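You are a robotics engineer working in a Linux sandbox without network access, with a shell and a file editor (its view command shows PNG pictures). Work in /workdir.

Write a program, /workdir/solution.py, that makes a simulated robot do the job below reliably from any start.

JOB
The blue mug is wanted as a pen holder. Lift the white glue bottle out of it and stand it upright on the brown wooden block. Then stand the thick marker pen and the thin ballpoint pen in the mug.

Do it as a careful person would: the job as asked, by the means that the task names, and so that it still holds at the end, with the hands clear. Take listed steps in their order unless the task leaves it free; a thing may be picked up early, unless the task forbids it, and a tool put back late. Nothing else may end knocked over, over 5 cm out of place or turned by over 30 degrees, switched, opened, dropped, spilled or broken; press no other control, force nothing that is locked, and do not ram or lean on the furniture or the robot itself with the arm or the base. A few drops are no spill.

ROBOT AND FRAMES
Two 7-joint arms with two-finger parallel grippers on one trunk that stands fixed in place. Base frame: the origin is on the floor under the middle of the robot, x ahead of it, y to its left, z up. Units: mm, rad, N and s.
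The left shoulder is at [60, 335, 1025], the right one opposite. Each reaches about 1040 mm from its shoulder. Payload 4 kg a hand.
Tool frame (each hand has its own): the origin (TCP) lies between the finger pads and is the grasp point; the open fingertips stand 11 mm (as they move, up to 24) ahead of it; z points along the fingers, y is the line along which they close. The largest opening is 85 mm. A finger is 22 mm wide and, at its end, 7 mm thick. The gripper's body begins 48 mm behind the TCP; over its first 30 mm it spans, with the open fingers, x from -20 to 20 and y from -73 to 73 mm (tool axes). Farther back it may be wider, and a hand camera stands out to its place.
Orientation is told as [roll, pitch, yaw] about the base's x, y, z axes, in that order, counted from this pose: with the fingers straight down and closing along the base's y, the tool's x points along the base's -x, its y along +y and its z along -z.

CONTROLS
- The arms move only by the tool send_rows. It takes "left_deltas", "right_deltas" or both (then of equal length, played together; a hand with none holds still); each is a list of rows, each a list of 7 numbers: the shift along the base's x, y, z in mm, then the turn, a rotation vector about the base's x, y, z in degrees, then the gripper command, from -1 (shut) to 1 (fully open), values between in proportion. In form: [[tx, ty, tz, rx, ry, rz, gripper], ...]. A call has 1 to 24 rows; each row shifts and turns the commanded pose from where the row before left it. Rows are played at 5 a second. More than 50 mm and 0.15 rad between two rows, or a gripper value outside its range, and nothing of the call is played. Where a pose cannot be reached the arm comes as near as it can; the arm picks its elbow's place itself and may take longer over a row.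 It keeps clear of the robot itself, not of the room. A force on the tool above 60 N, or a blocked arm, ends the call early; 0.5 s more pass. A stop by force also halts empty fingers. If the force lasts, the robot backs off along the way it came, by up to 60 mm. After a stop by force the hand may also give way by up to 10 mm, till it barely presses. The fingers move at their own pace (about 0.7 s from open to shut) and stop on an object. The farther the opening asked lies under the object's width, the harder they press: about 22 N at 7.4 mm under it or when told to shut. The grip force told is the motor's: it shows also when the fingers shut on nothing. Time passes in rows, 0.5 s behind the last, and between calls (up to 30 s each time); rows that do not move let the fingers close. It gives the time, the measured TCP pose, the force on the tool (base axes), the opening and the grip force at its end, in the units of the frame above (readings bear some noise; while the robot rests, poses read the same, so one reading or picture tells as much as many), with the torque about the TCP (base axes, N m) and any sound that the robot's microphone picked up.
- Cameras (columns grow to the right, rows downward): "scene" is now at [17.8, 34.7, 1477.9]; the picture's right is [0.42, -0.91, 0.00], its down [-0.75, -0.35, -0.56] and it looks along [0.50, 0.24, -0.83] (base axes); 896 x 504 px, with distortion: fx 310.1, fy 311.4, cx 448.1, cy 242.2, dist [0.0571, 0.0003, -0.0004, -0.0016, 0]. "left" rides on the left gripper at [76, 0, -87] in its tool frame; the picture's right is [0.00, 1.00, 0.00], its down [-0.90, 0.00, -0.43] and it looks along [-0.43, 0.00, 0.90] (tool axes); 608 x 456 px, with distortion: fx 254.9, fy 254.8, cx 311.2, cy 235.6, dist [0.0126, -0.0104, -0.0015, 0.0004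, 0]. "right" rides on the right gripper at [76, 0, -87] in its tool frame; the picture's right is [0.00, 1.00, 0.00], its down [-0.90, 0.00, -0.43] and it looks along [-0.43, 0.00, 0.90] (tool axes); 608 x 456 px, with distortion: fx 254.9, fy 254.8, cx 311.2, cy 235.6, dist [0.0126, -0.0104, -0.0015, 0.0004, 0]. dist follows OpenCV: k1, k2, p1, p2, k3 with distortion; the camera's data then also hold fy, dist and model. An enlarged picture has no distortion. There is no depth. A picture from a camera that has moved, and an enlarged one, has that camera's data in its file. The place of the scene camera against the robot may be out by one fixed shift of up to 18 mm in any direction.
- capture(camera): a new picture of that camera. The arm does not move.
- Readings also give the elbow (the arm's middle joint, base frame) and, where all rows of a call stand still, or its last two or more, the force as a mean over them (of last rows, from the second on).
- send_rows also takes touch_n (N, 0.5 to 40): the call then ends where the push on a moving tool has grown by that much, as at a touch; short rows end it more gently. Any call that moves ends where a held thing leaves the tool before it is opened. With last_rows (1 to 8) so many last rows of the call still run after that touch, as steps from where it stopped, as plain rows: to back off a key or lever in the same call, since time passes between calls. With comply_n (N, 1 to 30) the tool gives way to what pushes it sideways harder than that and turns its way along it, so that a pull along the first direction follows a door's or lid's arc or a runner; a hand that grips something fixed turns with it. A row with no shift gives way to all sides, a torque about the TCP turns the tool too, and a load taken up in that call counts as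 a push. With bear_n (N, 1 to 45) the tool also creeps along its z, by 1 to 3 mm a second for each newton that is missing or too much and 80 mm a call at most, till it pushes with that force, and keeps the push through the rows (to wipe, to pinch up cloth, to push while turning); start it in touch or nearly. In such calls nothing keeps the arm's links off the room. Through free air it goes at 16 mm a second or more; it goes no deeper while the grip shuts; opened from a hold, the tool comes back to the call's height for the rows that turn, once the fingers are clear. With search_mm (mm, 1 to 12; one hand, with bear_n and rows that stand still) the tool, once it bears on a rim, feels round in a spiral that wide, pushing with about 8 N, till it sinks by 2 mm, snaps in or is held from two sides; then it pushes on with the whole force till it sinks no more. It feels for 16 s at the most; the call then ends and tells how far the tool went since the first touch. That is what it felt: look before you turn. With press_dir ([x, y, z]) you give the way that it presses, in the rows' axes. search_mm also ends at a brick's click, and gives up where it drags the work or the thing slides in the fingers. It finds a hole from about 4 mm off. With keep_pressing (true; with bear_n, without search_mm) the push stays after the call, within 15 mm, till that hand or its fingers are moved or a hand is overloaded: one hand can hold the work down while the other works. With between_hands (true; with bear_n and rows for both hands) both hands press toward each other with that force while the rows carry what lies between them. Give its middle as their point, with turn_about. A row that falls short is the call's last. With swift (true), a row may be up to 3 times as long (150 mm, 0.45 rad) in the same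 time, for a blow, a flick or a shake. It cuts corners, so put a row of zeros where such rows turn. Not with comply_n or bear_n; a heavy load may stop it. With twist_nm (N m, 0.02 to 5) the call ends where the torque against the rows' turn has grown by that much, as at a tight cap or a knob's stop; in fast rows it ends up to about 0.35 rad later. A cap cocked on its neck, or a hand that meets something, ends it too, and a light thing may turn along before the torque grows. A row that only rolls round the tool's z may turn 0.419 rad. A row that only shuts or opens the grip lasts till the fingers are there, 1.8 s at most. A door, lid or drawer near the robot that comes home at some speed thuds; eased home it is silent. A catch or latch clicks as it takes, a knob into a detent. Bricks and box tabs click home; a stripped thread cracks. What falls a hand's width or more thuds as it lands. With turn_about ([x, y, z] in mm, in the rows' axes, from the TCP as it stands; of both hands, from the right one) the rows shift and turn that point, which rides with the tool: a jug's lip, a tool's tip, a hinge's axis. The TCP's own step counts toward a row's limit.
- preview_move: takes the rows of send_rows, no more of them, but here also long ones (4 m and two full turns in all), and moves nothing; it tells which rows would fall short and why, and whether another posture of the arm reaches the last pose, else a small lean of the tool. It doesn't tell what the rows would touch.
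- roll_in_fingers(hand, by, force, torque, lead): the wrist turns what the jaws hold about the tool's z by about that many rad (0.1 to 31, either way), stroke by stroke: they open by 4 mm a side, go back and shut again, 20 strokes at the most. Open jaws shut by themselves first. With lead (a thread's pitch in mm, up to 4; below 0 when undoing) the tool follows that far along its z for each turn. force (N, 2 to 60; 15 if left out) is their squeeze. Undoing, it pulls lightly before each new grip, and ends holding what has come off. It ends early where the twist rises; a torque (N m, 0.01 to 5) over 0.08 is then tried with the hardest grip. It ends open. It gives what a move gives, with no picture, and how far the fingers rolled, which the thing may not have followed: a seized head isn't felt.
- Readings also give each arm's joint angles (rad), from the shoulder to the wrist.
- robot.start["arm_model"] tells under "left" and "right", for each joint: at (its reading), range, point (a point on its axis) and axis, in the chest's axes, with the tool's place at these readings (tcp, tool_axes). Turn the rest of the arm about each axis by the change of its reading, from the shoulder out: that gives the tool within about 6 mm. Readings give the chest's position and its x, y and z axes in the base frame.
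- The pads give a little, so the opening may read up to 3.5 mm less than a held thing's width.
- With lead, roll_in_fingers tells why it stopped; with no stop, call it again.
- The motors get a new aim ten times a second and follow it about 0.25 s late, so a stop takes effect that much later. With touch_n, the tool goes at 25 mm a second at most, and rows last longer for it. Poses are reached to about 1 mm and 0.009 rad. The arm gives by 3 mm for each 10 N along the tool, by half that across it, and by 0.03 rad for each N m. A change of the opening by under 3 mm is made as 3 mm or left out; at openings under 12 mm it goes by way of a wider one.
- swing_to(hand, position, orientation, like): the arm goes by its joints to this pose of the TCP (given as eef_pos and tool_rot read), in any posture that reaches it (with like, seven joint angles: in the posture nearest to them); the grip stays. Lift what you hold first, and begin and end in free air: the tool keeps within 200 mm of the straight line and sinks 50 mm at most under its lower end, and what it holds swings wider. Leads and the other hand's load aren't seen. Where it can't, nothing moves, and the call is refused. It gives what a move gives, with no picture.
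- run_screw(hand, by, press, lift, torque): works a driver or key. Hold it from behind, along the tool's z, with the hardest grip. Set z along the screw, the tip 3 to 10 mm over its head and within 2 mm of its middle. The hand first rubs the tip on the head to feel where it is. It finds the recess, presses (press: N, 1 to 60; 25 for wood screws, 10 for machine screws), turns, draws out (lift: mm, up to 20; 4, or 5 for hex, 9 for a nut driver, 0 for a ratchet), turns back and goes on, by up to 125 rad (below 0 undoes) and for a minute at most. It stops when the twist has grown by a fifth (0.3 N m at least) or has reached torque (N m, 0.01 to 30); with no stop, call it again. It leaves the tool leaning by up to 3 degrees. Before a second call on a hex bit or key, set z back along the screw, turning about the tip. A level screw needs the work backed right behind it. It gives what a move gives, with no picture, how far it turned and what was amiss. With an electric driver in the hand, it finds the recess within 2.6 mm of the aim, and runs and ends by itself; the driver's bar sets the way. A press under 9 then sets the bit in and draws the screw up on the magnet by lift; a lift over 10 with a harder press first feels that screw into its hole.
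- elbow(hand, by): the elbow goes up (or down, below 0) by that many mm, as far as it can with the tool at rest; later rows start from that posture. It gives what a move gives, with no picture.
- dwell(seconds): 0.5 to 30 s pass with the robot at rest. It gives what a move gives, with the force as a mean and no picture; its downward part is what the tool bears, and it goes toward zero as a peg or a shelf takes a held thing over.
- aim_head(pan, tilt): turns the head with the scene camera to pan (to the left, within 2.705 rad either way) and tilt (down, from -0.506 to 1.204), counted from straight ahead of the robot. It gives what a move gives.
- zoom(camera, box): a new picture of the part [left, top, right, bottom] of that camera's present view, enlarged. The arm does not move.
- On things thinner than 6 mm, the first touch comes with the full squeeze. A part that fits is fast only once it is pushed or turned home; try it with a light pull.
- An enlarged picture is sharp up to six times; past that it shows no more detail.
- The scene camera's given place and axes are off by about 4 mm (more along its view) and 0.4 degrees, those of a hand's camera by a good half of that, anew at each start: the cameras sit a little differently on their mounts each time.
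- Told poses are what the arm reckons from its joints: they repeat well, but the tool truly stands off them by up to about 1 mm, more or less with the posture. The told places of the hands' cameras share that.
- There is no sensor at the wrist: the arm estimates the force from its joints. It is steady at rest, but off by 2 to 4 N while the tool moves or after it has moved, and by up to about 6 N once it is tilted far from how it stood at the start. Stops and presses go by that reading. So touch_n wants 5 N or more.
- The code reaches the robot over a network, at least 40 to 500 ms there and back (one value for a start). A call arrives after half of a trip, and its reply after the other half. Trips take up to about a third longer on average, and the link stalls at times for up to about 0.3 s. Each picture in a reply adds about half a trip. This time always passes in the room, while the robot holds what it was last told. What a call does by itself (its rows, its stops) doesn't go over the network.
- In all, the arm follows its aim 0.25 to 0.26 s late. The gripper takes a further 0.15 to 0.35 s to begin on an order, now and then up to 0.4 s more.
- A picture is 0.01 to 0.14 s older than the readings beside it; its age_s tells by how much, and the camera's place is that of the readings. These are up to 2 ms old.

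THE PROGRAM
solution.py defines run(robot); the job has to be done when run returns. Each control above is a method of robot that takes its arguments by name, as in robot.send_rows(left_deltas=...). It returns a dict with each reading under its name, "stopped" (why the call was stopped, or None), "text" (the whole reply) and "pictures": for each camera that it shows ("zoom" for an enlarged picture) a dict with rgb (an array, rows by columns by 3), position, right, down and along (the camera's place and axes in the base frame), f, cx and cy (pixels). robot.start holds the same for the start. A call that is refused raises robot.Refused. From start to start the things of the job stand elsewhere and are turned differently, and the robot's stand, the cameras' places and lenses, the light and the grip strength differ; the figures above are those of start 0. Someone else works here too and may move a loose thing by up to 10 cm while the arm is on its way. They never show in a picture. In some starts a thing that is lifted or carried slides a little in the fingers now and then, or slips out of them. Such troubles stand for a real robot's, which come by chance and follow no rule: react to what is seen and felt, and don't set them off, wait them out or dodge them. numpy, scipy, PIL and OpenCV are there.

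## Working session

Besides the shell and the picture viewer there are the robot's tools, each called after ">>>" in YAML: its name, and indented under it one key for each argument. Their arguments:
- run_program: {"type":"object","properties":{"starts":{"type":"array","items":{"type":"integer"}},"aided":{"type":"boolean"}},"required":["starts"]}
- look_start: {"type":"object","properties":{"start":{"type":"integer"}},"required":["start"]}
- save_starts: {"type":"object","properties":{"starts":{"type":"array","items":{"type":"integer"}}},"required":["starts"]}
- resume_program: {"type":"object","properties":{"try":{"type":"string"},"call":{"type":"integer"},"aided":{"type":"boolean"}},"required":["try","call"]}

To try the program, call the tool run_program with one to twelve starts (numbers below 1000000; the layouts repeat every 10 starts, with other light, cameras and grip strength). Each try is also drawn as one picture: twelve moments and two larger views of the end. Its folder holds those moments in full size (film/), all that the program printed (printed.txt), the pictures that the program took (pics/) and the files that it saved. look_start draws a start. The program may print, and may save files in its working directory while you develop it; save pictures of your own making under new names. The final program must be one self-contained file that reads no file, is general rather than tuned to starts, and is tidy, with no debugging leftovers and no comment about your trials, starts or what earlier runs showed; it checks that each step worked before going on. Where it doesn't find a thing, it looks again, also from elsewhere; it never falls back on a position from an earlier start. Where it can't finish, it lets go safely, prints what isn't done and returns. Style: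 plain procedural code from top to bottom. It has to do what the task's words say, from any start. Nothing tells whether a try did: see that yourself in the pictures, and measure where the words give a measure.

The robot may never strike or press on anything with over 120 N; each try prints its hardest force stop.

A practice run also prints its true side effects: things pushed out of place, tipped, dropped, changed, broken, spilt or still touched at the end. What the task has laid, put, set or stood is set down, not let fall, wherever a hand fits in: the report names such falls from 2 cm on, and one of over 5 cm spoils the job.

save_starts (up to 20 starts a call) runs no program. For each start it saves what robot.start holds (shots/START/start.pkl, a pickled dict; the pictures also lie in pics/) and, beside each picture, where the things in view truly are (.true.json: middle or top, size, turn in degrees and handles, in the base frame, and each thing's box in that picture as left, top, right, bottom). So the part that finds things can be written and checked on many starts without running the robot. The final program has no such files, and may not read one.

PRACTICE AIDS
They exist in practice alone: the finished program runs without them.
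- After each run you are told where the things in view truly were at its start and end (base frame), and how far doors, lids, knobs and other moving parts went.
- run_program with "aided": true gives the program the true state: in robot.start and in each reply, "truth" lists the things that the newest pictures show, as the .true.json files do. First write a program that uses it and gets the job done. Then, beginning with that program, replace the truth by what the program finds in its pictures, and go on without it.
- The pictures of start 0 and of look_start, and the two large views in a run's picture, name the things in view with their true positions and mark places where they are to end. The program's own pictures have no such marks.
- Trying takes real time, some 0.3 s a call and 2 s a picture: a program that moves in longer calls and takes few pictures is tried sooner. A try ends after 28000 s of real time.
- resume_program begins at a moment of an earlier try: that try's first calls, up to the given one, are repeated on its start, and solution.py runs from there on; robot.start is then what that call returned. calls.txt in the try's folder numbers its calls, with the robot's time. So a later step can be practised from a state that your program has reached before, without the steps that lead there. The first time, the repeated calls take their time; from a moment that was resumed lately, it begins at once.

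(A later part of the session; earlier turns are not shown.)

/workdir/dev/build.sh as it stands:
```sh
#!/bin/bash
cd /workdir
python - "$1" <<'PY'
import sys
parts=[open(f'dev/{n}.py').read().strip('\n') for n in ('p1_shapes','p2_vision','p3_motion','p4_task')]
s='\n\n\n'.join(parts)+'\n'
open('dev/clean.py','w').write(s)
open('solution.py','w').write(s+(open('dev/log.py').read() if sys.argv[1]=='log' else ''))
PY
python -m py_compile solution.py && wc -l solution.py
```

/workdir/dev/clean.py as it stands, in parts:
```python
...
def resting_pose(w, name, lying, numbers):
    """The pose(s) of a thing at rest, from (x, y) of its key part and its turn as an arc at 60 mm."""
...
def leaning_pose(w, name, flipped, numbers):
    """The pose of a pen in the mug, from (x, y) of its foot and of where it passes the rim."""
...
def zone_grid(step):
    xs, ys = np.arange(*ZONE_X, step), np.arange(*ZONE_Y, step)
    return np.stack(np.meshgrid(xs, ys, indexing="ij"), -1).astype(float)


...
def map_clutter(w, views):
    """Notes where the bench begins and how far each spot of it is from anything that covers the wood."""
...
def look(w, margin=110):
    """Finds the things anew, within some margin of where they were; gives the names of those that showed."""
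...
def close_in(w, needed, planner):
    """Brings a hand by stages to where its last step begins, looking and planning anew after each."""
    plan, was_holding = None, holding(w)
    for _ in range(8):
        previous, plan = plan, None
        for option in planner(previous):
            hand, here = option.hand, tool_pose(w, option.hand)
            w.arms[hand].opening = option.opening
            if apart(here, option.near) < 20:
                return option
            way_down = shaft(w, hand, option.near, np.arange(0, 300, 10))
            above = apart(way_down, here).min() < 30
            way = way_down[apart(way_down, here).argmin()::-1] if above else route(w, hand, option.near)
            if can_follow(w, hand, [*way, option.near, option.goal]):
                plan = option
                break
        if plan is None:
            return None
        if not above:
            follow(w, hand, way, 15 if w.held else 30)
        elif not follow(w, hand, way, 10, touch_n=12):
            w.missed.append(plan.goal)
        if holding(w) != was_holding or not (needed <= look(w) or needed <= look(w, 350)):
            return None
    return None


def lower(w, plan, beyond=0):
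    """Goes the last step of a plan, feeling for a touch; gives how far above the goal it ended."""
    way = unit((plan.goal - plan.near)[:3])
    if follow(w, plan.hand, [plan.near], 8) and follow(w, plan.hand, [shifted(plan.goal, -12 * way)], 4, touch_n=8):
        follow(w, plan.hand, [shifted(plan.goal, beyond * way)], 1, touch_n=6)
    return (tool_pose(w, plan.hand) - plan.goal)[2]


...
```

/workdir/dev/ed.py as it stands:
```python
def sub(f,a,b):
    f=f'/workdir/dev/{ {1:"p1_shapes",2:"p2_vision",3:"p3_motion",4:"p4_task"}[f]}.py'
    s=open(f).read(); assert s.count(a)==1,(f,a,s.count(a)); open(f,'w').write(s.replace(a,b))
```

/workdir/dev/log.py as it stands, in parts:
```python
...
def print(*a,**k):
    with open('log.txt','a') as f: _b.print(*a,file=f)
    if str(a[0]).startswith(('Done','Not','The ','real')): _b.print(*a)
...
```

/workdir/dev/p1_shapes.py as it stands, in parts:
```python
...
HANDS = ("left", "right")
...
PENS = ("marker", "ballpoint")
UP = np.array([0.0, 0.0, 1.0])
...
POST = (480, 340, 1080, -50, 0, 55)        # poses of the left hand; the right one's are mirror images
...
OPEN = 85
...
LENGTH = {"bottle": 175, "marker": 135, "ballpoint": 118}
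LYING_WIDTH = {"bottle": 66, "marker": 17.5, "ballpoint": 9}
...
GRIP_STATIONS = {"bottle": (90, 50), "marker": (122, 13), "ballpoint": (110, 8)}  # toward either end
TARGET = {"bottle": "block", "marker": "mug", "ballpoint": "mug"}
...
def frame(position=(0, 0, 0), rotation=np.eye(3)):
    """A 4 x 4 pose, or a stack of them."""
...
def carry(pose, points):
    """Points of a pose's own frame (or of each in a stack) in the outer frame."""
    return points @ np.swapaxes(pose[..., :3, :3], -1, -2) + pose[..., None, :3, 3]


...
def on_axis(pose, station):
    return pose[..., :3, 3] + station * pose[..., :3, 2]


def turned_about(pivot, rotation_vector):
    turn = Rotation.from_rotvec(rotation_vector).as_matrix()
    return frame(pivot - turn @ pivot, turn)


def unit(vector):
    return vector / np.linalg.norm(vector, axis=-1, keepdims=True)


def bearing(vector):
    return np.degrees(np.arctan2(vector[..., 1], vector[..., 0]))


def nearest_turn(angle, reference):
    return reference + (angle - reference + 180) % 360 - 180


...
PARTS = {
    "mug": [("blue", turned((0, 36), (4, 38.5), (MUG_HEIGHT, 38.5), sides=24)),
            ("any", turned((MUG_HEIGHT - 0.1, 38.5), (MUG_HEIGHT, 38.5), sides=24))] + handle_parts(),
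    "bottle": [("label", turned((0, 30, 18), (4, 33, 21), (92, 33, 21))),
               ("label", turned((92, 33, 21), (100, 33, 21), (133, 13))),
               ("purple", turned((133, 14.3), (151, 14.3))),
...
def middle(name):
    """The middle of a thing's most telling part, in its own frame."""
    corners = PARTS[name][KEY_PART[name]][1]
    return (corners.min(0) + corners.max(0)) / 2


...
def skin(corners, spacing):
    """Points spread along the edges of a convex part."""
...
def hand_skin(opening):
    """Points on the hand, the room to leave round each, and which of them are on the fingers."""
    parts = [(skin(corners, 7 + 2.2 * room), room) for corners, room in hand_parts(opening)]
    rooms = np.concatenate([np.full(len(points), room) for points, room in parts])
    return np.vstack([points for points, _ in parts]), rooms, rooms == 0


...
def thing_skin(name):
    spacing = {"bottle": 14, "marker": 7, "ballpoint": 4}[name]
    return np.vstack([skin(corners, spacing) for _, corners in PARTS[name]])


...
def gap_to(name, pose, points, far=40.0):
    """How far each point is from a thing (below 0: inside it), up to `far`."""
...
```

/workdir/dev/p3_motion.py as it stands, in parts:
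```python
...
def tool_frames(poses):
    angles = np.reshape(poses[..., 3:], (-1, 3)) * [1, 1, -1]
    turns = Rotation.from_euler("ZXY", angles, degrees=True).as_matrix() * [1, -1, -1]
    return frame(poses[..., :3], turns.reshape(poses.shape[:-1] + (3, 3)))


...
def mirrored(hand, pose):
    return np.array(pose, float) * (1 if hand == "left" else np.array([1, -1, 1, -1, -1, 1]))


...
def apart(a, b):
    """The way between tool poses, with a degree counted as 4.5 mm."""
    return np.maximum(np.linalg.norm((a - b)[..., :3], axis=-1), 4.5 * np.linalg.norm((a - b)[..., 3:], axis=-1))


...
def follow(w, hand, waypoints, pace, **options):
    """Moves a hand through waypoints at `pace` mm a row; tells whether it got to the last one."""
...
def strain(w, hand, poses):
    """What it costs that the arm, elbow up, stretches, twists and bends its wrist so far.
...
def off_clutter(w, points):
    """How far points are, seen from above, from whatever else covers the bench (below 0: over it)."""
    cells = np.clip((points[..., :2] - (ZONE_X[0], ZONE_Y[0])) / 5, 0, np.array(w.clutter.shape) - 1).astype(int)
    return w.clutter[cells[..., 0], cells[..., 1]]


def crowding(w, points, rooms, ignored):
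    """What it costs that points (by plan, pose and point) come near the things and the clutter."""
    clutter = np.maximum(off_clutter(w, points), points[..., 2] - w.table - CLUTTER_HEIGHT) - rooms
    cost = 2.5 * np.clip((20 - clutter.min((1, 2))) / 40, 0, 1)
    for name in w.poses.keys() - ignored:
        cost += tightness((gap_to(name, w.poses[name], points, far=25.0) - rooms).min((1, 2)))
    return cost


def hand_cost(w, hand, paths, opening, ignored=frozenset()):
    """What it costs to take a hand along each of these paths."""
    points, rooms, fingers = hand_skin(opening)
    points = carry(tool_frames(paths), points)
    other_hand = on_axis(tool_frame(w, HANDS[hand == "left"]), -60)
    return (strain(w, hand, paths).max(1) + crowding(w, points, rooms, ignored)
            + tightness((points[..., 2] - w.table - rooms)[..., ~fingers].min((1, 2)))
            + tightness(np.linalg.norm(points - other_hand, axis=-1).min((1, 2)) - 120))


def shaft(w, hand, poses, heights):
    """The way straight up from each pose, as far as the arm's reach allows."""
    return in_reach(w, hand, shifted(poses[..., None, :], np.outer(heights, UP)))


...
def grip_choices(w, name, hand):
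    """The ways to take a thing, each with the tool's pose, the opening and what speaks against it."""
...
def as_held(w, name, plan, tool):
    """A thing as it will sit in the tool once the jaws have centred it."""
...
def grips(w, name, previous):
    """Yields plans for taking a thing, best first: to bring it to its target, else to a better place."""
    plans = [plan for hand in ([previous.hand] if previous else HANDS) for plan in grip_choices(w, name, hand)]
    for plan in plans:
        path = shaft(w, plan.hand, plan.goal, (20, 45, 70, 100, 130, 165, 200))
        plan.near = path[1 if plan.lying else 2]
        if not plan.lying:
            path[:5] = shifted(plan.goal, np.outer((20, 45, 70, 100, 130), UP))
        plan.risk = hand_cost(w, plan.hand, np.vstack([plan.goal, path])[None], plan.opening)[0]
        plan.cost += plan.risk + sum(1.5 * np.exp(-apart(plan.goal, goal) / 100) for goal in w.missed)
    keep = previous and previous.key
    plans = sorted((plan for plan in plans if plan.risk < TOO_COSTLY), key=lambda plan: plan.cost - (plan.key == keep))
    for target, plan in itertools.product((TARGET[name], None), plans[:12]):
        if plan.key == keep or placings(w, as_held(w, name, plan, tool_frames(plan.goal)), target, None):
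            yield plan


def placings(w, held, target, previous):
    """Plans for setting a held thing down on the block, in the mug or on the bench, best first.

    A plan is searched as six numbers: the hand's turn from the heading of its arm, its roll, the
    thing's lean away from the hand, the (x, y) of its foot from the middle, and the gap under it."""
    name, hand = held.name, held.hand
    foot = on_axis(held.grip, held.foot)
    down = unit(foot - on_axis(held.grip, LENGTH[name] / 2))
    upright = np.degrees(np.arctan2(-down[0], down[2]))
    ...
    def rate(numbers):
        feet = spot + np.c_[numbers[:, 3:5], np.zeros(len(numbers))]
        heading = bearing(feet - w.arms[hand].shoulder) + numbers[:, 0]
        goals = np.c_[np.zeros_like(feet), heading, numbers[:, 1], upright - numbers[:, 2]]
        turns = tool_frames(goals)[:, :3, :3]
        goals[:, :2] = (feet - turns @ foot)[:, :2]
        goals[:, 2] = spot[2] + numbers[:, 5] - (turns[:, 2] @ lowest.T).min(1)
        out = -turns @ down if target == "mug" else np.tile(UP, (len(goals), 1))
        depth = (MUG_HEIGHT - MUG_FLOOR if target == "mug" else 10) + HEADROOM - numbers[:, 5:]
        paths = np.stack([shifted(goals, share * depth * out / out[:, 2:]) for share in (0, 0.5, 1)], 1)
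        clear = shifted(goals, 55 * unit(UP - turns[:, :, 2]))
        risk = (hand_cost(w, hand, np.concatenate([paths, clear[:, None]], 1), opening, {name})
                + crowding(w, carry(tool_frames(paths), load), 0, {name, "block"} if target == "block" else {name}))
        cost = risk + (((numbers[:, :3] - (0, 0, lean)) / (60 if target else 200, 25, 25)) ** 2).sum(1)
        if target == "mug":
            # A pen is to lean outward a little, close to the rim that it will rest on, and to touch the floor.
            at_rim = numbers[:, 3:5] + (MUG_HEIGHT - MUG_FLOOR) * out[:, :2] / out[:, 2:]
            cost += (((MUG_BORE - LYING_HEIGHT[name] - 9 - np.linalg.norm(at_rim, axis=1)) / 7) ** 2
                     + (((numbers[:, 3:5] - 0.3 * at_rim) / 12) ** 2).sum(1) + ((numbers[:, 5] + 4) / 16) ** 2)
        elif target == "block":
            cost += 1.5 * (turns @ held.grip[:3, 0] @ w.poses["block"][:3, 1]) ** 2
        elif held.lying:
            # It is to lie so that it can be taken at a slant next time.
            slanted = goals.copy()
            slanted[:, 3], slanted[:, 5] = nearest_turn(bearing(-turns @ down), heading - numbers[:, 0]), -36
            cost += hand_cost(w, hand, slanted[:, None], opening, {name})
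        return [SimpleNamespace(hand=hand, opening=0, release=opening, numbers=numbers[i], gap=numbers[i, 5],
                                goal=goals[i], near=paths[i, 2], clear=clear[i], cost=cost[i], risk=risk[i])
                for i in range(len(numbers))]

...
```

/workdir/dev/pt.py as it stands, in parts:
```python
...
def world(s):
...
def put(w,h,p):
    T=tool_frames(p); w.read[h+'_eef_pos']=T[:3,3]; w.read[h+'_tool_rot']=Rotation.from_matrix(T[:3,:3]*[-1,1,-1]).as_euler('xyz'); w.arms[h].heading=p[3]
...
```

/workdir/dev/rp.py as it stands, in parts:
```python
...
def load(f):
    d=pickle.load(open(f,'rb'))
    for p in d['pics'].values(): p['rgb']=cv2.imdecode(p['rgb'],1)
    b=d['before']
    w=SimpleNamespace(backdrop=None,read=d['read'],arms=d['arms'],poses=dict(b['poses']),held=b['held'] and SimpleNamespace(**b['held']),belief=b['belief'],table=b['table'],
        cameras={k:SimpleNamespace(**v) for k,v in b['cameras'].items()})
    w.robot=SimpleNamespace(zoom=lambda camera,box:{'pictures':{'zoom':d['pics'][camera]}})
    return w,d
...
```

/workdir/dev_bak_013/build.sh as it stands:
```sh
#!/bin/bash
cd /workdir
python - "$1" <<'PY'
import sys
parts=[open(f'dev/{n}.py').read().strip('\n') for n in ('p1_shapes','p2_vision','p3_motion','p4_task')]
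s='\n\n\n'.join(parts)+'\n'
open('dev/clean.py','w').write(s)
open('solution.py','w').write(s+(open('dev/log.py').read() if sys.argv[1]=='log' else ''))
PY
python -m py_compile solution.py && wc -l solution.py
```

View /workdir/runs/029_start131/look20.jpg

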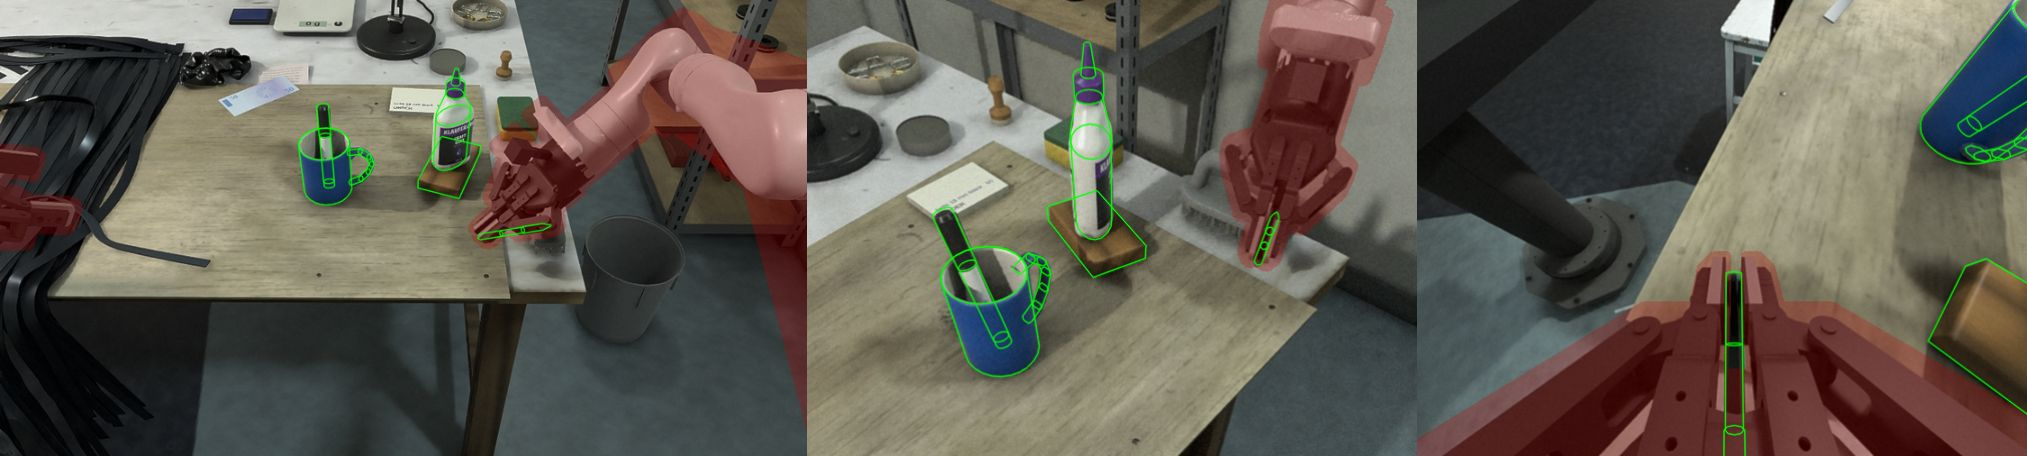

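```bash
cd /workdir; cat > dev/pt7.py <<'EOF'
exec(open('dev/rp.py').read())
w,d=load('runs/029_start131/look15.pkl'); w.missed=[]; look(w); map_clutter(w,w.views); cl,fr=w.clutter,w.front
print('front',fr); 
for x in range(500,900,40): print(x,[int(off_clutter(w,np.array([x,y,0.]))) for y in range(-320,400,40)])
w,d=load('runs/029_start131/look18.pkl'); w.missed=[]; w.poses=d['after']; w.clutter,w.front=cl,fr
for p in placings(w,w.held,None,None)[:12]: print(f'{p.cost:.1f} {p.risk:.1f}',p.goal,p.numbers)
EOF
python dev/pt7.py
```

```text
front 600.0
500 [109, 109, 109, 109, 109, 124, 140, 157, 195, 233, 272, 310, 348, 386, 424, 463, 501, 527]
540 [71, 71, 71, 71, 71, 86, 102, 140, 179, 217, 255, 293, 331, 370, 408, 446, 472, 489]
580 [33, 33, 33, 33, 33, 47, 86, 124, 162, 200, 238, 277, 315, 353, 391, 429, 434, 451]
620 [-9, -9, -9, -9, -9, 33, 71, 109, 148, 186, 224, 262, 300, 339, 377, 398, 396, 412]
660 [-47, -47, -47, -47, -9, 33, 71, 109, 148, 186, 224, 262, 300, 339, 376, 360, 358, 374]
700 [-85, -85, -85, -47, -9, 33, 71, 109, 148, 186, 224, 262, 300, 339, 338, 321, 319, 336]
740 [-124, -124, -85, -47, -9, 33, 71, 109, 148, 186, 224, 262, 300, 316, 300, 283, 281, 298]
780 [-112, -100, -85, -47, -9, 33, 71, 109, 148, 186, 224, 262, 295, 278, 262, 245, 243, 260]
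820 [-74, -62, -70, -47, -9, 33, 71, 109, 148, 186, 224, 248, 257, 240, 223, 207, 205, 221]
860 [-39, -23, -32, -47, -9, 33, 71, 109, 148, 177, 194, 210, 218, 202, 185, 169, 167, 183]
7.7 6.0 [ 674.9 -111.3  802.   105.     0.    52.7] [  93.5    0.    82.3  -80.  -205.3    0. ]
9.7 6.1 [ 716.2 -296.4  791.3  -84.     0.    45.4] [ -96.1    0.    89.6  -74.4 -196.2    0. ]
42.0 6.0 [ 701.5 -179.3  840.    88.8    0.    79.9] [  81.3    0.    55.   -80.  -250.     0. ]
97.3 6.0 [ 735.9 -229.9  790.6  -70.7    0.    45. ] [ -88.1    0.    90.   -77.4 -134.6    0. ]
18041.5 6.4 [ 718.9 -183.3  841.3   74.2    0.    81. ] [  66.6    0.    54.   -80.  -250.     0. ]
33707.7 5.8 [ 752.5 -227.1  790.6  -58.6    0.    45. ] [ -75.5    0.    90.   -80.  -140.9    0. ]
4714543.3 6.7 [ 769.3 -171.1  840.5  -46.3    0.    80.3] [ -64.3    0.    54.6  -59.2 -120.4    0. ]
147870737.5 5.9 [ 780.2 -156.2  805.9   60.4    0.    55.4] [  52.3    0.    79.6  -47.  -239.2    0. ]
2571341203.9 3.7 [ 792.9 -124.4  795.3  -21.2    0.    48.1] [-42.3   0.   86.9 -80.  -88.4   0. ]
7516192949.4 6.2 [ 889.2 -222.6  791.6   13.9    0.    45.6] [   7.     0.    89.3   11.4 -246.8    0. ]
7516193029.5 6.8 [773.5 285.7 823.2  39.    0.   67.6] [ -2.3   0.   67.4 -72.6 232.1   0. ]
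```

```bash
cd /workdir; cp -r dev dev_bak_029; python - <<'EOF'
import sys; sys.path.insert(0,'dev')
from ed import sub
sub(3,'''            # It is to lie so that it can be taken at a slant next time.
            slanted = goals.copy()
            slanted[:, 3], slanted[:, 5] = nearest_turn(bearing(-turns @ down), heading - numbers[:, 0]), -36
            cost += hand_cost(w, hand, slanted[:, None], opening, {name})
''','''            cost += next_grip_cost(w, name, tool_frames(goals) @ held.grip)
''')
sub(3,'''def placings(w, held, target, previous):''','''def next_grip_cost(w, name, poses):
    """What it will cost the handier hand to take a thing at a good slant, once it lies in each of these poses."""
    points, rooms, _ = hand_skin(min(OPEN, round(LYING_WIDTH[name] + 20)))
    costs = []
    for hand, end in itertools.product(HANDS, (1, -1) if name in PENS else (1,)):
        spots = on_axis(poses, GRIP_STATIONS[name][end < 0])[:, :2]
        heading = nearest_turn(bearing(end * poses[:, :3, 2]), bearing(spots - w.arms[hand].shoulder[:2]))
        goals = np.c_[spots, np.tile([w.table + 27, 0, 0, -36], (len(spots), 1))]
        goals[:, 3] = heading
        costs.append(strain(w, hand, goals) + crowding(w, carry(tool_frames(goals[:, None]), points), rooms, {name}))
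    return np.min(costs, axis=0)


def placings(w, held, target, previous):''')
sub(3,'''    cost = 2.5 * np.clip((20 - clutter.min((1, 2))) / 40, 0, 1)''','''    cost = 4 * np.clip((15 - clutter.min((1, 2))) / 45, 0, 1)''')
sub(3,'''def hand_cost(''','''def misgiving(w, goals):
    """What it costs to go again near where a move was blocked or a grip missed."""
    return sum(1.5 * np.exp(-apart(goals, goal) / 100) for goal in w.missed)


def hand_cost(''')
sub(3,'''plan.cost += plan.risk + sum(1.5 * np.exp(-apart(plan.goal, goal) / 100) for goal in w.missed)''','''plan.cost += plan.risk + misgiving(w, plan.goal)''')
sub(3,'''        cost = risk + (((numbers[:, :3] - (0, 0, lean)) / (60 if target else 200, 25, 25)) ** 2).sum(1)
''','''        cost = risk + misgiving(w, goals)
        cost += (((numbers[:, :3] - (0, 0, lean)) / (60 if target else 200, 25, 25)) ** 2).sum(1)
''')
sub(4,'''        follow(w, plan.hand, [plan.near], 8)
        look(w)
''','''        w.missed.append(plan.goal)
        follow(w, plan.hand, [plan.near], 8)
        look(w)
''')
EOF
bash dev/build.sh log; time python dev/pt7.py | tail -12; cat dev/pt2.py
```

```text
1352 solution.py
820 [-74, -62, -70, -47, -9, 33, 71, 109, 148, 186, 224, 248, 257, 240, 223, 207, 205, 221]
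860 [-39, -23, -32, -47, -9, 33, 71, 109, 148, 177, 194, 210, 218, 202, 185, 169, 167, 183]
1.7 0.8 [700.3  11.4 792.4  89.8   0.   46.1] [ 68.8   0.   88.8 -80.  -89.1   0. ]
1.9 0.8 [784.4 -18.8 809.9 -25.4   0.   58.3] [-54.6   0.   76.7 -80.   21.3   0. ]
2.1 0.9 [774.1 -37.2 808.5 -38.1   0.   57.2] [-67.3   0.   77.7 -80.   20.9   0. ]
2.6 1.6 [743.8 321.2 809.4  62.1   0.   57.9] [ 20.2   0.   77.1 -80.  238.4   0. ]
2.8 1.7 [793.9   4.5 810.4 -12.4   0.   58.6] [-41.7   0.   76.4 -77.1  24.5   0. ]
2.8 1.4 [720.6 293.9 816.5  76.7   0.   63. ] [ 36.4   0.   72.  -80.  206.7   0. ]
2.8 1.9 [664.  -11.1 794.4 111.1   0.   47.5] [  91.2    0.    87.5  -80.  -104.3    0. ]
4.4 3.3 [795.8 254.6 814.1  37.2   0.   61.3] [ -1.8   0.   73.7 -56.7 199.6   0. ]
5.3 3.6 [753.6 -89.8 811.3 -54.7   0.   59.2] [-81.4   0.   75.7 -80.  -14.2   0. ]
7.6 6.2 [812.7 304.3 817.9  49.9   0.   63.9] [ 10.4   0.   71.  -24.4 236.4   0. ]
# random displacements of things: is there still a plan?
import sys
src=open('dev/pt.py').read().split("if __name__")[0]; exec(src)
rng=np.random.default_rng(int(sys.argv[1])); N=int(sys.argv[2]); spin=float(sys.argv[3])
def free(w,n):
    pts=carry(w.poses[n],np.vstack([skin(c,8) for _,c in PARTS[n]]))
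    if pts[:,0].min()<w.front+5: return False
    return all(gap_to(k,w.poses[k],pts).min()>8 and (k!='mug' or np.linalg.norm(pts[:,:2]-w.poses[k][:2,3],axis=1).min()>45) for k in w.poses if k!=n and not(n=='mug' and k=='bottle'))
bad=0
for i in range(N):
    s=i%10; w=world(s); n=rng.choice(['marker','ballpoint','marker','ballpoint','mug','block'])
    old=dict(w.poses)
    for _ in range(100):
        a=rng.uniform(0,6.283); d=rng.uniform(50,100)
        c=on_axis(old[n],LENGTH.get(n,0)/2)
        M=frame([d*np.cos(a),d*np.sin(a),0])@turned_about(c,np.radians(rng.uniform(-spin,spin))*UP)
        w.poses[n]=M@old[n]
        if n=='mug': w.poses['bottle']=M@old['bottle']
        if free(w,n): break
    out=f'{i} L{s} moved {n} to {on_axis(w.poses[n],LENGTH.get(n,0)/2)[:2]} mug {w.poses["mug"][:2,3]} block {w.poses["block"][:2,3]}'; fail=False
    for k in TARGET:
        g=next(grips(w,k,None),None)
        if g is None: out+=f' | NO GRIP {k} @{on_axis(w.poses[k],LENGTH[k]/2)[:2]} y{bearing(w.poses[k][:3,2]):.0f}'; fail=True; break
        h=g.hand; put(w,h,g.goal); w.held=as_held(w,k,g,tool_frames(g.goal)); w.arms[h].opening=0
        p=placings(w,w.held,TARGET[k],None)[0]; P=tool_frames(p.goal)@w.held.grip
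        out+=f' | {k[:3]} {g.cost:.1f} {p.cost:.1f}'
        if k=='bottle': w.poses[k]=frame(8*UP)@P
        else:
            d=unit((on_axis(P,LENGTH[k]-w.held.foot)-on_axis(P,w.held.foot))[:2]); w.poses[k]=leaning_pose(w,k,w.held.foot>0,np.r_[-20*d,30*d])
        w.held=None; put(w,h,mirrored(h,POST))
    bad+=fail
    if fail: print(out,flush=True)
print('bad',bad,'of',N)
real	0m3.739s
user	0m4.933s
sys	0m0.226s
```

```bash
cd /workdir; python - <<'EOF'
import sys; sys.path.insert(0,'dev')
from ed import sub
sub(3,'''        goals = np.c_[spots, np.tile([w.table + 27, 0, 0, -36], (len(spots), 1))]
        goals[:, 3] = heading
''','''        goals = np.column_stack(np.broadcast_arrays(*spots.T, w.table + 27, heading, 0, -36))
''')
EOF
bash dev/build.sh log
cat > dev/pt8.py <<'EOF'
# random displacements of things, with relocation chains and the bench's clutter
import sys
exec(open('dev/pt.py').read().split("if __name__")[0])
rng=np.random.default_rng(int(sys.argv[1])); N=int(sys.argv[2]); spin=float(sys.argv[3]); names=sys.argv[4].split(',')
def free(w,n):
    pts=carry(w.poses[n],np.vstack([skin(c,8) for _,c in PARTS[n]]))
    if pts[:,0].min()<w.front+5: return False
    return all(gap_to(k,w.poses[k],pts).min()>5 and (k!='mug' or np.linalg.norm(pts[:,:2]-w.poses[k][:2,3],axis=1).min()>43) for k in w.poses if k!=n and not(n=='mug' and k=='bottle'))
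bad=0; rel=0
for i in range(N):
    s=i%10; w=world(s); n=rng.choice(names); old=dict(w.poses)
    G=zone_grid(5); mx,my=old['mug'][:2,3]
    cov=(((G[...,1]<my-275)|(G[...,1]>my+330)|(G[...,0]>mx+230))&(G[...,0]>w.front+10)).astype(np.uint8)
    w.clutter=5*(cv2.distanceTransform(1-cov,cv2.DIST_L2,3)-cv2.distanceTransform(cov,cv2.DIST_L2,3))
    for _ in range(100):
        a=rng.uniform(0,6.283); d=rng.uniform(50,100)
        c=on_axis(old[n],LENGTH.get(n,0)/2)
        M=frame([d*np.cos(a),d*np.sin(a),0])@turned_about(c,np.radians(rng.uniform(-spin,spin))*UP)
        w.poses[n]=M@old[n]
        if n=='mug': w.poses['bottle']=M@old['bottle']
        if free(w,n): break
    out=f'{i} L{s} moved {n} to {on_axis(w.poses[n],LENGTH.get(n,0)/2)[:2]} mug {w.poses["mug"][:2,3]} block {w.poses["block"][:2,3]}'; fail=False; show=False
    for k in TARGET:
        for t in range(4):
            g=next(grips(w,k,None),None)
            if g is None: out+=f' | NO GRIP {k} @{on_axis(w.poses[k],LENGTH[k]/2)[:2]} y{bearing(w.poses[k][:3,2]):.0f}'; fail=True; break
            h=g.hand; put(w,h,g.goal); w.held=as_held(w,k,g,tool_frames(g.goal)); w.arms[h].opening=0
            ps=placings(w,w.held,TARGET[k],None); done=bool(ps)
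            p=(ps or placings(w,w.held,None,None))[0]; P=tool_frames(p.goal)@w.held.grip
            out+=f' | {k[:3]} {g.cost:.1f}/{g.risk:.1f} {"" if done else "RELOC"}{p.cost:.1f}'
            if not done:
                show=True; rel+=1
                w.poses[k]=resting_pose(w,k,w.held.lying,[*carry(P,middle(k)[None])[0][:2],np.radians(bearing(P[:3,2 if w.held.lying else 0]))*60])
            elif k=='bottle': w.poses[k]=frame(8*UP)@P
            else:
                d=unit((on_axis(P,LENGTH[k]-w.held.foot)-on_axis(P,w.held.foot))[:2]); w.poses[k]=leaning_pose(w,k,w.held.foot>0,np.r_[-5*d,30*d])
            w.held=None; put(w,h,mirrored(h,POST))
            if done: break
        else: fail=True; out+=' LOOP'
        if fail: break
    bad+=fail
    if fail or show: print(out,flush=True)
print('bad',bad,'relocated',rel,'of',N)
EOF
(python dev/pt8.py 1 60 25 marker,ballpoint,ballpoint > my/a.txt &  python dev/pt8.py 2 60 25 mug,block > my/b.txt; wait); cat my/a.txt my/b.txt
```

```text
1351 solution.py
3 L3 moved ballpoint to [ 665. -116.] mug [720.  70.] block [715. -96.] | bot 0.7/0.7 0.6 | mar 2.9/2.2 1.4 | NO GRIP ballpoint @[ 665. -116.] y-89
7 L7 moved ballpoint to [751. -95.] mug [770.  20.] block [ 832. -177.] | bot 0.9/0.8 1.8 | mar 1.9/1.8 1.3 | NO GRIP ballpoint @[751. -95.] y-72
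bad 2 relocated 0 of 60
38 L8 moved block to [1013.  -96.] mug [820. 120.] block [1013.  -96.] | bot 4.8/0.8 RELOC0.5 | bot 4.7/0.7 RELOC0.5 | bot 4.7/0.7 RELOC0.5 | bot 4.7/0.7 RELOC0.5 LOOP
bad 1 relocated 4 of 60
```

```bash
cd /workdir; cat > dev/mv.py <<'EOF'
import pickle,glob,sys
exec(open('dev/clean.py').read())
np.set_printoptions(precision=0,suppress=True,linewidth=200)
tot=0
for d in sorted(glob.glob('runs/0*_start*')):
    fs=sorted(glob.glob(d+'/look*.pkl'),key=lambda f:int(f.split('look')[-1][:-4]))
    if len(fs)<5 or d<sys.argv[1]: continue
    tot+=1; touched=set()
    for f in fs[2:]:
        try: D=pickle.load(open(f,'rb'))
        except Exception: continue
        b=D['before']
        if b['held']: touched.add(b['held']['name'])
        for n,p in D['after'].items():
            if n in b['poses'] and n not in touched:
                c=lambda p:on_axis(p,LENGTH.get(n,0)/2)
                ax=2 if n in PENS else 0
                if np.linalg.norm(c(p)-c(b['poses'][n]))>22: print(f[5:],n,c(b['poses'][n]),'->',c(p),(c(p)-c(b['poses'][n]))[:2],f'{np.linalg.norm(c(p)-c(b["poses"][n])):.0f}',f'turn{(bearing(p[:3,ax])-bearing(b["poses"][n][:3,ax])+180)%360-180:.0f}','held',b['held'] and b['held']['name'])
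print(tot)
EOF
python dev/mv.py runs/010
```

```text
012_start40/look13.pkl marker [594. -38. 774.] -> [ 571. -244.  774.] [ -23. -206.] 207 turn-34 held bottle
012_start40/look15.pkl marker [ 571. -242.  774.] -> [593. -38. 774.] [ 22. 204.] 205 turn32 held None
012_start40/look31.pkl ballpoint [670. -39. 769.] -> [636. -80. 769.] [-34. -41.] 53 turn-1 held None
012_start41/look04.pkl marker [676. 226. 771.] -> [ 880. -254.  771.] [ 204. -480.] 521 turn103 held bottle
012_start41/look05.pkl marker [ 880. -254.  771.] -> [675. 226. 771.] [-205.  480.] 522 turn-103 held bottle
012_start41/look06.pkl marker [675. 226. 771.] -> [ 889. -249.  772.] [ 214. -476.] 521 turn101 held bottle
012_start41/look08.pkl marker [ 882. -250.  772.] -> [675. 227. 772.] [-207.  477.] 520 turn-103 held bottle
012_start41/look32.pkl marker [676. 223. 772.] -> [ 887. -242.  772.] [ 211. -465.] 511 turn119 held bottle
012_start41/look33.pkl marker [ 887. -242.  772.] -> [ 630. -185.  772.] [-257.   57.] 263 turn-129 held None
012_start41/look37.pkl marker [ 623. -163.  774.] -> [677. 224. 774.] [ 54. 388.] 391 turn22 held None
012_start43/look68.pkl marker [557. -75. 773.] -> [1080.  -57.  774.] [523.  18.] 523 turn-18 held bottle
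012_start43/look69.pkl marker [1080.  -57.  774.] -> [558. -75. 774.] [-523.  -18.] 523 turn18 held bottle
012_start43/look83.pkl marker [558. -75. 773.] -> [1079.  -55.  774.] [522.  20.] 522 turn-18 held bottle
012_start43/look84.pkl marker [1079.  -55.  774.] -> [557. -76. 774.] [-522.  -21.] 522 turn19 held bottle
013_start50/look09.pkl marker [597. -38. 775.] -> [647.  38. 775.] [50. 76.] 91 turn1 held None
013_start50/look12.pkl ballpoint [671. -40. 770.] -> [747. -57. 770.] [ 76. -17.] 78 turn-39 held marker
013_start59/look09.pkl marker [680. 181. 774.] -> [640. 142. 774.] [-39. -39.] 56 turn-4 held None
015_start67/look04.pkl mug [771.  20. 767.] -> [852. -55. 768.] [ 81. -75.] 110 turn-113 held bottle
015_start67/look06.pkl mug [851. -52. 768.] -> [851. -28. 769.] [ 0. 25.] 25 turn0 held bottle
015_start67/look07.pkl mug [851. -28. 769.] -> [852. -56. 769.] [  1. -28.] 28 turn-1 held bottle
015_start67/look15.pkl mug [879. -28. 772.] -> [856. -33. 773.] [-23.  -5.] 23 turn-80 held bottle
015_start67/look15.pkl block [ 852. -144.  772.] -> [ 832. -160.  773.] [-19. -15.] 25 turn-15 held bottle
025_start89/look04.pkl marker [680. 183. 776.] -> [693. -13. 775.] [  13. -196.] 196 turn158 held None
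026_start90/look13.pkl mug [771. 121. 766.] -> [782. 141. 766.] [11. 20.] 23 turn-72 held marker
026_start90/look14.pkl mug [782. 141. 766.] -> [766. 123. 766.] [-16. -18.] 24 turn63 held marker
027_start102/look17.pkl ballpoint [716. -88. 770.] -> [ 771. -135.  770.] [ 55. -46.] 72 turn0 held None
027_start103/look08.pkl marker [559. -72. 774.] -> [598.  -3. 774.] [39. 69.] 80 turn0 held None
027_start105/look08.pkl marker [632. -49. 774.] -> [ 651. -110.  774.] [ 19. -61.] 64 turn-7 held None
027_start106/look15.pkl ballpoint [ 670. -138.  769.] -> [ 733. -170.  769.] [ 63. -32.] 70 turn0 held None
027_start107/look08.pkl marker [633.  43. 775.] -> [608. -12. 775.] [-25. -55.] 60 turn0 held None
029_start120/look14.pkl ballpoint [670. -39. 770.] -> [613.  17. 770.] [-57.  57.] 80 turn-1 held None
029_start121/look14.pkl ballpoint [721. -38. 769.] -> [668.  29. 769.] [-53.  67.] 85 turn-4 held None
029_start123/look14.pkl ballpoint [619. -89. 771.] -> [632. -22. 771.] [13. 67.] 68 turn-1 held None
029_start127/look08.pkl marker [634.  43. 773.] -> [681.  72. 773.] [46. 29.] 55 turn0 held None
029_start128/look09.pkl marker [650. 193. 776.] -> [680. 103. 776.] [ 30. -91.] 95 turn-3 held None
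029_start130/look08.pkl marker [594. -37. 774.] -> [603.  44. 775.] [ 8. 81.] 81 turn-0 held None
029_start131/look14.pkl ballpoint [719. -42. 769.] -> [791.  -9. 769.] [72. 33.] 79 turn6 held None
56
```

```bash
cd /workdir; (python dev/pt8.py 3 150 5 marker,ballpoint,ballpoint > my/a.txt &  python dev/pt8.py 4 150 180 marker,ballpoint > my/b.txt; wait); cat my/a.txt my/b.txt
```

```text
Still running in the background as job /tmp/bash_jobs.1000/b1c89d327b9d (pid 6467).
```

```bash
cd /workdir; cat my/a.txt my/b.txt; top -bn1 | head -12
```

```text
61 L1 moved ballpoint to [779. -22.] mug [820. 120.] block [866. -79.] | bot 1.5/0.8 1.3 | mar 1.6/1.5 1.5 | bal 13.7/1.8 RELOC1.5 | bal 2.5/1.3 4.3
81 L1 moved ballpoint to [787. -23.] mug [820. 120.] block [866. -79.] | bot 1.5/0.8 1.3 | mar 1.6/1.5 1.5 | bal 13.9/1.5 RELOC1.5 | bal 2.5/1.3 4.3
103 L3 moved ballpoint to [666. -70.] mug [720.  70.] block [715. -96.] | bot 0.7/0.7 0.6 | mar 2.9/2.2 1.4 | NO GRIP ballpoint @[666. -70.] y-87
111 L1 moved ballpoint to [775.  -7.] mug [820. 120.] block [866. -79.] | bot 1.5/0.8 1.3 | mar 1.6/1.5 1.5 | bal 14.0/2.1 RELOC1.5 | bal 2.5/1.3 4.3
115 L5 moved ballpoint to [791. -89.] mug [820.  70.] block [ 887. -125.] | bot 1.1/0.8 1.8 | mar 2.0/1.9 1.5 | bal 13.4/4.7 RELOC1.5 | bal 2.3/1.2 5.3
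141 L1 moved ballpoint to [781. -11.] mug [820. 120.] block [866. -79.] | bot 1.5/0.8 1.3 | mar 1.6/1.5 1.5 | bal 14.4/1.9 RELOC1.5 | bal 2.5/1.3 4.3
bad 0 relocated 0 of 150
top - 10:38:37 up  4:35,  0 users,  load average: 2.72, 3.30, 3.32
Tasks: 84 total, 2 running, 82 sleep, 0 d-sleep, 0 stopped, 0 zombie
%Cpu(s):100.0 us,  0.0 sy,  0.0 ni,  0.0 id,  0.0 wa,  0.0 hi,  0.0 si,  0.0 st 
MiB Mem :   3984.7 total,   3162.2 free,    452.3 used,    612.2 buff/cache     
MiB Swap:      0.0 total,      0.0 free,      0.0 used.   3532.5 avail Mem 

  PID USER      PR  NI    VIRT    RES    SHR S  %CPU  %MEM     TIME+ COMMAND
 6470 agent     20   0  561168 187964  53992 R 193.3   4.6  20:36.69 python3.13
    1 root      10 -10   66532  14048   9888 S   0.0   0.3   1:26.09 process_a+
    2 root      20   0       0      0      0 S   0.0   0.0   0:00.01 kthreadd
    3 root      20   0       0      0      0 S   0.0   0.0   0:00.00 pool_work+
    4 root       0 -20       0      0      0 I   0.0   0.0   0:00.00 kworker/R+
```

```bash
cd /workdir; pkill -f pt8.py; export OMP_NUM_THREADS=1 OPENBLAS_NUM_THREADS=1; cat > dev/pt9.py <<'EOF'
import sys
exec(open('dev/pt.py').read().split("if __name__")[0])
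for s,c,yaw in [(3,(665,-116),-89),(7,(751,-95),-72),(3,(666,-70),-87),(3,(668,-96),-90),(1,(783,-40),-90),(7,(760,-110),-90)]:
    w=world(s); G=zone_grid(5); mx,my=w.poses['mug'][:2,3]
    cov=(((G[...,1]<my-275)|(G[...,1]>my+330)|(G[...,0]>mx+230))&(G[...,0]>w.front+10)).astype(np.uint8)
    w.clutter=5*(cv2.distanceTransform(1-cov,cv2.DIST_L2,3)-cv2.distanceTransform(cov,cv2.DIST_L2,3))
    w.poses['bottle']=frame(w.poses['block'][:3,3]+22*UP,w.poses['block'][:3,:3])
    w.poses['marker']=leaning_pose(w,'marker',False,np.r_[0,0,27,0])
    n='ballpoint'; w.poses[n]=resting_pose(w,n,True,[*c,np.radians(yaw)*60]); w.poses[n][:2,3]+=c-on_axis(w.poses[n],59)[:2]
    print(s,c,'gaps',{k:round(float(gap_to(k,w.poses[k],carry(w.poses[n],thing_skin(n))).min())) for k in('mug','block')})
    for st in [(110,8),(90,28),(70,48)]:
        GRIP_STATIONS[n]=st; plans=[p for h in HANDS for p in grip_choices(w,n,h)]
        for p in plans:
            path=shaft(w,p.hand,p.goal,(20,45,70,100,130,165,200)); p.risk=hand_cost(w,p.hand,np.vstack([p.goal,path])[None],p.opening)[0]
        for p in sorted(plans,key=lambda p:p.risk)[:2]: print('   ',st,p.key,f'{p.risk:.1f}',rooms(w,p.hand,p.goal,p.opening,None),f'strain{strain(w,p.hand,p.goal):.1f}')
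EOF
python dev/pt9.py
```

```text
3 (665, -116) gaps {'mug': 40, 'block': 7}
    (110, 8) ('right', 1, 42, -30, 20) 7.2 {'blo': 7, 'bal': 8} strain0.4
    (110, 8) ('right', 1, 36, -30, 20) 7.5 {'blo': 5, 'bal': 7} strain0.2
    (90, 28) ('left', -1, 42, 15, 12) 66.9 {'mug': 5, 'bot': 3, 'blo': -7, 'bal': 7} strain0.3
    (90, 28) ('right', -1, 42, 15, 12) 70.5 {'mug': 5, 'bot': 3, 'blo': -7, 'bal': 7} strain4.0
    (70, 48) ('right', 1, 42, 0, 12) 94.2 {'bot': 8, 'blo': -8, 'bal': 6} strain0.3
    (70, 48) ('right', 1, 42, -15, 12) 96.4 {'bot': 12, 'blo': -8, 'bal': 7} strain0.2
7 (751, -95) gaps {'mug': 28, 'block': 7}
    (110, 8) ('right', -1, -45, -15, 12) 6.6 {'mug': 2, 'bot': 17, 'bal': 6} strain0.5
    (110, 8) ('right', -1, -45, -15, 20) 7.6 {'mug': 2, 'bot': 17, 'bal': 10} strain0.5
    (90, 28) ('right', -1, -45, -30, 20) 5.1 {'mug': 18, 'bot': 14, 'blo': 17, 'bal': 8} strain0.2
    (90, 28) ('right', -1, -45, -15, 12) 5.9 {'mug': 14, 'bot': 11, 'blo': 17, 'bal': 6} strain0.6
    (70, 48) ('right', -1, -20, -15, 20) 3.6 {'mug': 16, 'bal': 7} strain2.2
    (70, 48) ('right', -1, -45, -30, 20) 4.4 {'bot': 5, 'blo': 7, 'bal': 8} strain0.3
3 (666, -70) gaps {'mug': 40, 'block': 6}
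    (110, 8) ('right', -1, -20, 0, 20) 12.8 {'mug': 7, 'bot': -1, 'blo': 10, 'bal': 10} strain0.3
    (110, 8) ('right', -1, -20, 0, 12) 13.5 {'mug': 8, 'bot': -1, 'blo': 9, 'bal': 6} strain0.3
    (90, 28) ('right', -1, 42, 30, 20) 43.2 {'mug': 3, 'blo': -5, 'bal': 8} strain0.5
    (90, 28) ('left', -1, 42, 30, 20) 44.1 {'mug': 3, 'blo': -5, 'bal': 8} strain1.9
    (70, 48) ('left', -1, 42, 15, 12) 61.2 {'mug': 2, 'bot': 16, 'blo': -7, 'bal': 7} strain0.3
    (70, 48) ('right', -1, 42, 15, 12) 77.6 {'mug': 2, 'bot': 16, 'blo': -7, 'bal': 7} strain16.8
3 (668, -96) gaps {'mug': 40, 'block': 6}
    (110, 8) ('left', -1, 42, 15, 20) 77.9 {'mug': -2, 'bot': 20, 'blo': -7, 'bal': 10} strain0.2
    (110, 8) ('right', 1, 42, -30, 12) 92.9 {'blo': -8, 'bal': 4} strain0.5
    (90, 28) ('left', -1, 42, 15, 12) 104.9 {'mug': 0, 'bot': 10, 'blo': -9, 'bal': 7} strain0.3
    (90, 28) ('left', -1, 36, 15, 12) 114.8 {'mug': 0, 'bot': 10, 'blo': -9, 'bal': 6} strain0.3
    (70, 48) ('right', -1, 42, 30, 20) 127.5 {'mug': 15, 'bot': 4, 'blo': -9, 'bal': 8} strain0.4
    (70, 48) ('left', -1, 42, 30, 20) 128.1 {'mug': 15, 'bot': 4, 'blo': -9, 'bal': 8} strain1.4
1 (783, -40) gaps {'mug': 40, 'block': 10}
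    (110, 8) ('right', -1, -45, -30, 20) 1.6 {'bot': 19, 'blo': 12, 'bal': 8} strain0.1
    (110, 8) ('right', -1, -45, -30, 12) 2.7 {'bot': 20, 'blo': 14, 'bal': 5} strain0.1
    (90, 28) ('right', -1, -45, -30, 20) 2.5 {'bot': 17, 'blo': 7, 'bal': 8} strain0.1
    (90, 28) ('right', -1, -45, -30, 12) 3.1 {'bot': 17, 'blo': 9, 'bal': 5} strain0.1
    (70, 48) ('right', -1, -45, -30, 20) 5.1 {'bot': 16, 'blo': 4, 'bal': 8} strain0.1
    (70, 48) ('left', -1, 42, 30, 20) 5.7 {'mug': 4, 'blo': 8, 'bal': 8} strain0.4
7 (760, -110) gaps {'mug': 21, 'block': 8}
    (110, 8) ('right', -1, -45, -30, 20) 2.2 {'mug': 13, 'blo': 14, 'bal': 8} strain0.2
    (110, 8) ('right', -1, -20, -30, 20) 4.6 {'mug': 7, 'mar': 6, 'bal': 8} strain0.3
    (90, 28) ('right', -1, -45, -30, 20) 2.4 {'bot': 13, 'blo': 8, 'bal': 8} strain0.2
    (90, 28) ('right', -1, -20, -15, 20) 2.5 {'mug': 18, 'bot': 17, 'bal': 7} strain0.5
    (70, 48) ('right', -1, -45, -30, 20) 3.9 {'bot': 7, 'blo': 5, 'bal': 8} strain0.1
    (70, 48) ('right', -1, -20, 0, 20) 5.2 {'bot': 8, 'blo': 13, 'bal': 10} strain3.6
```

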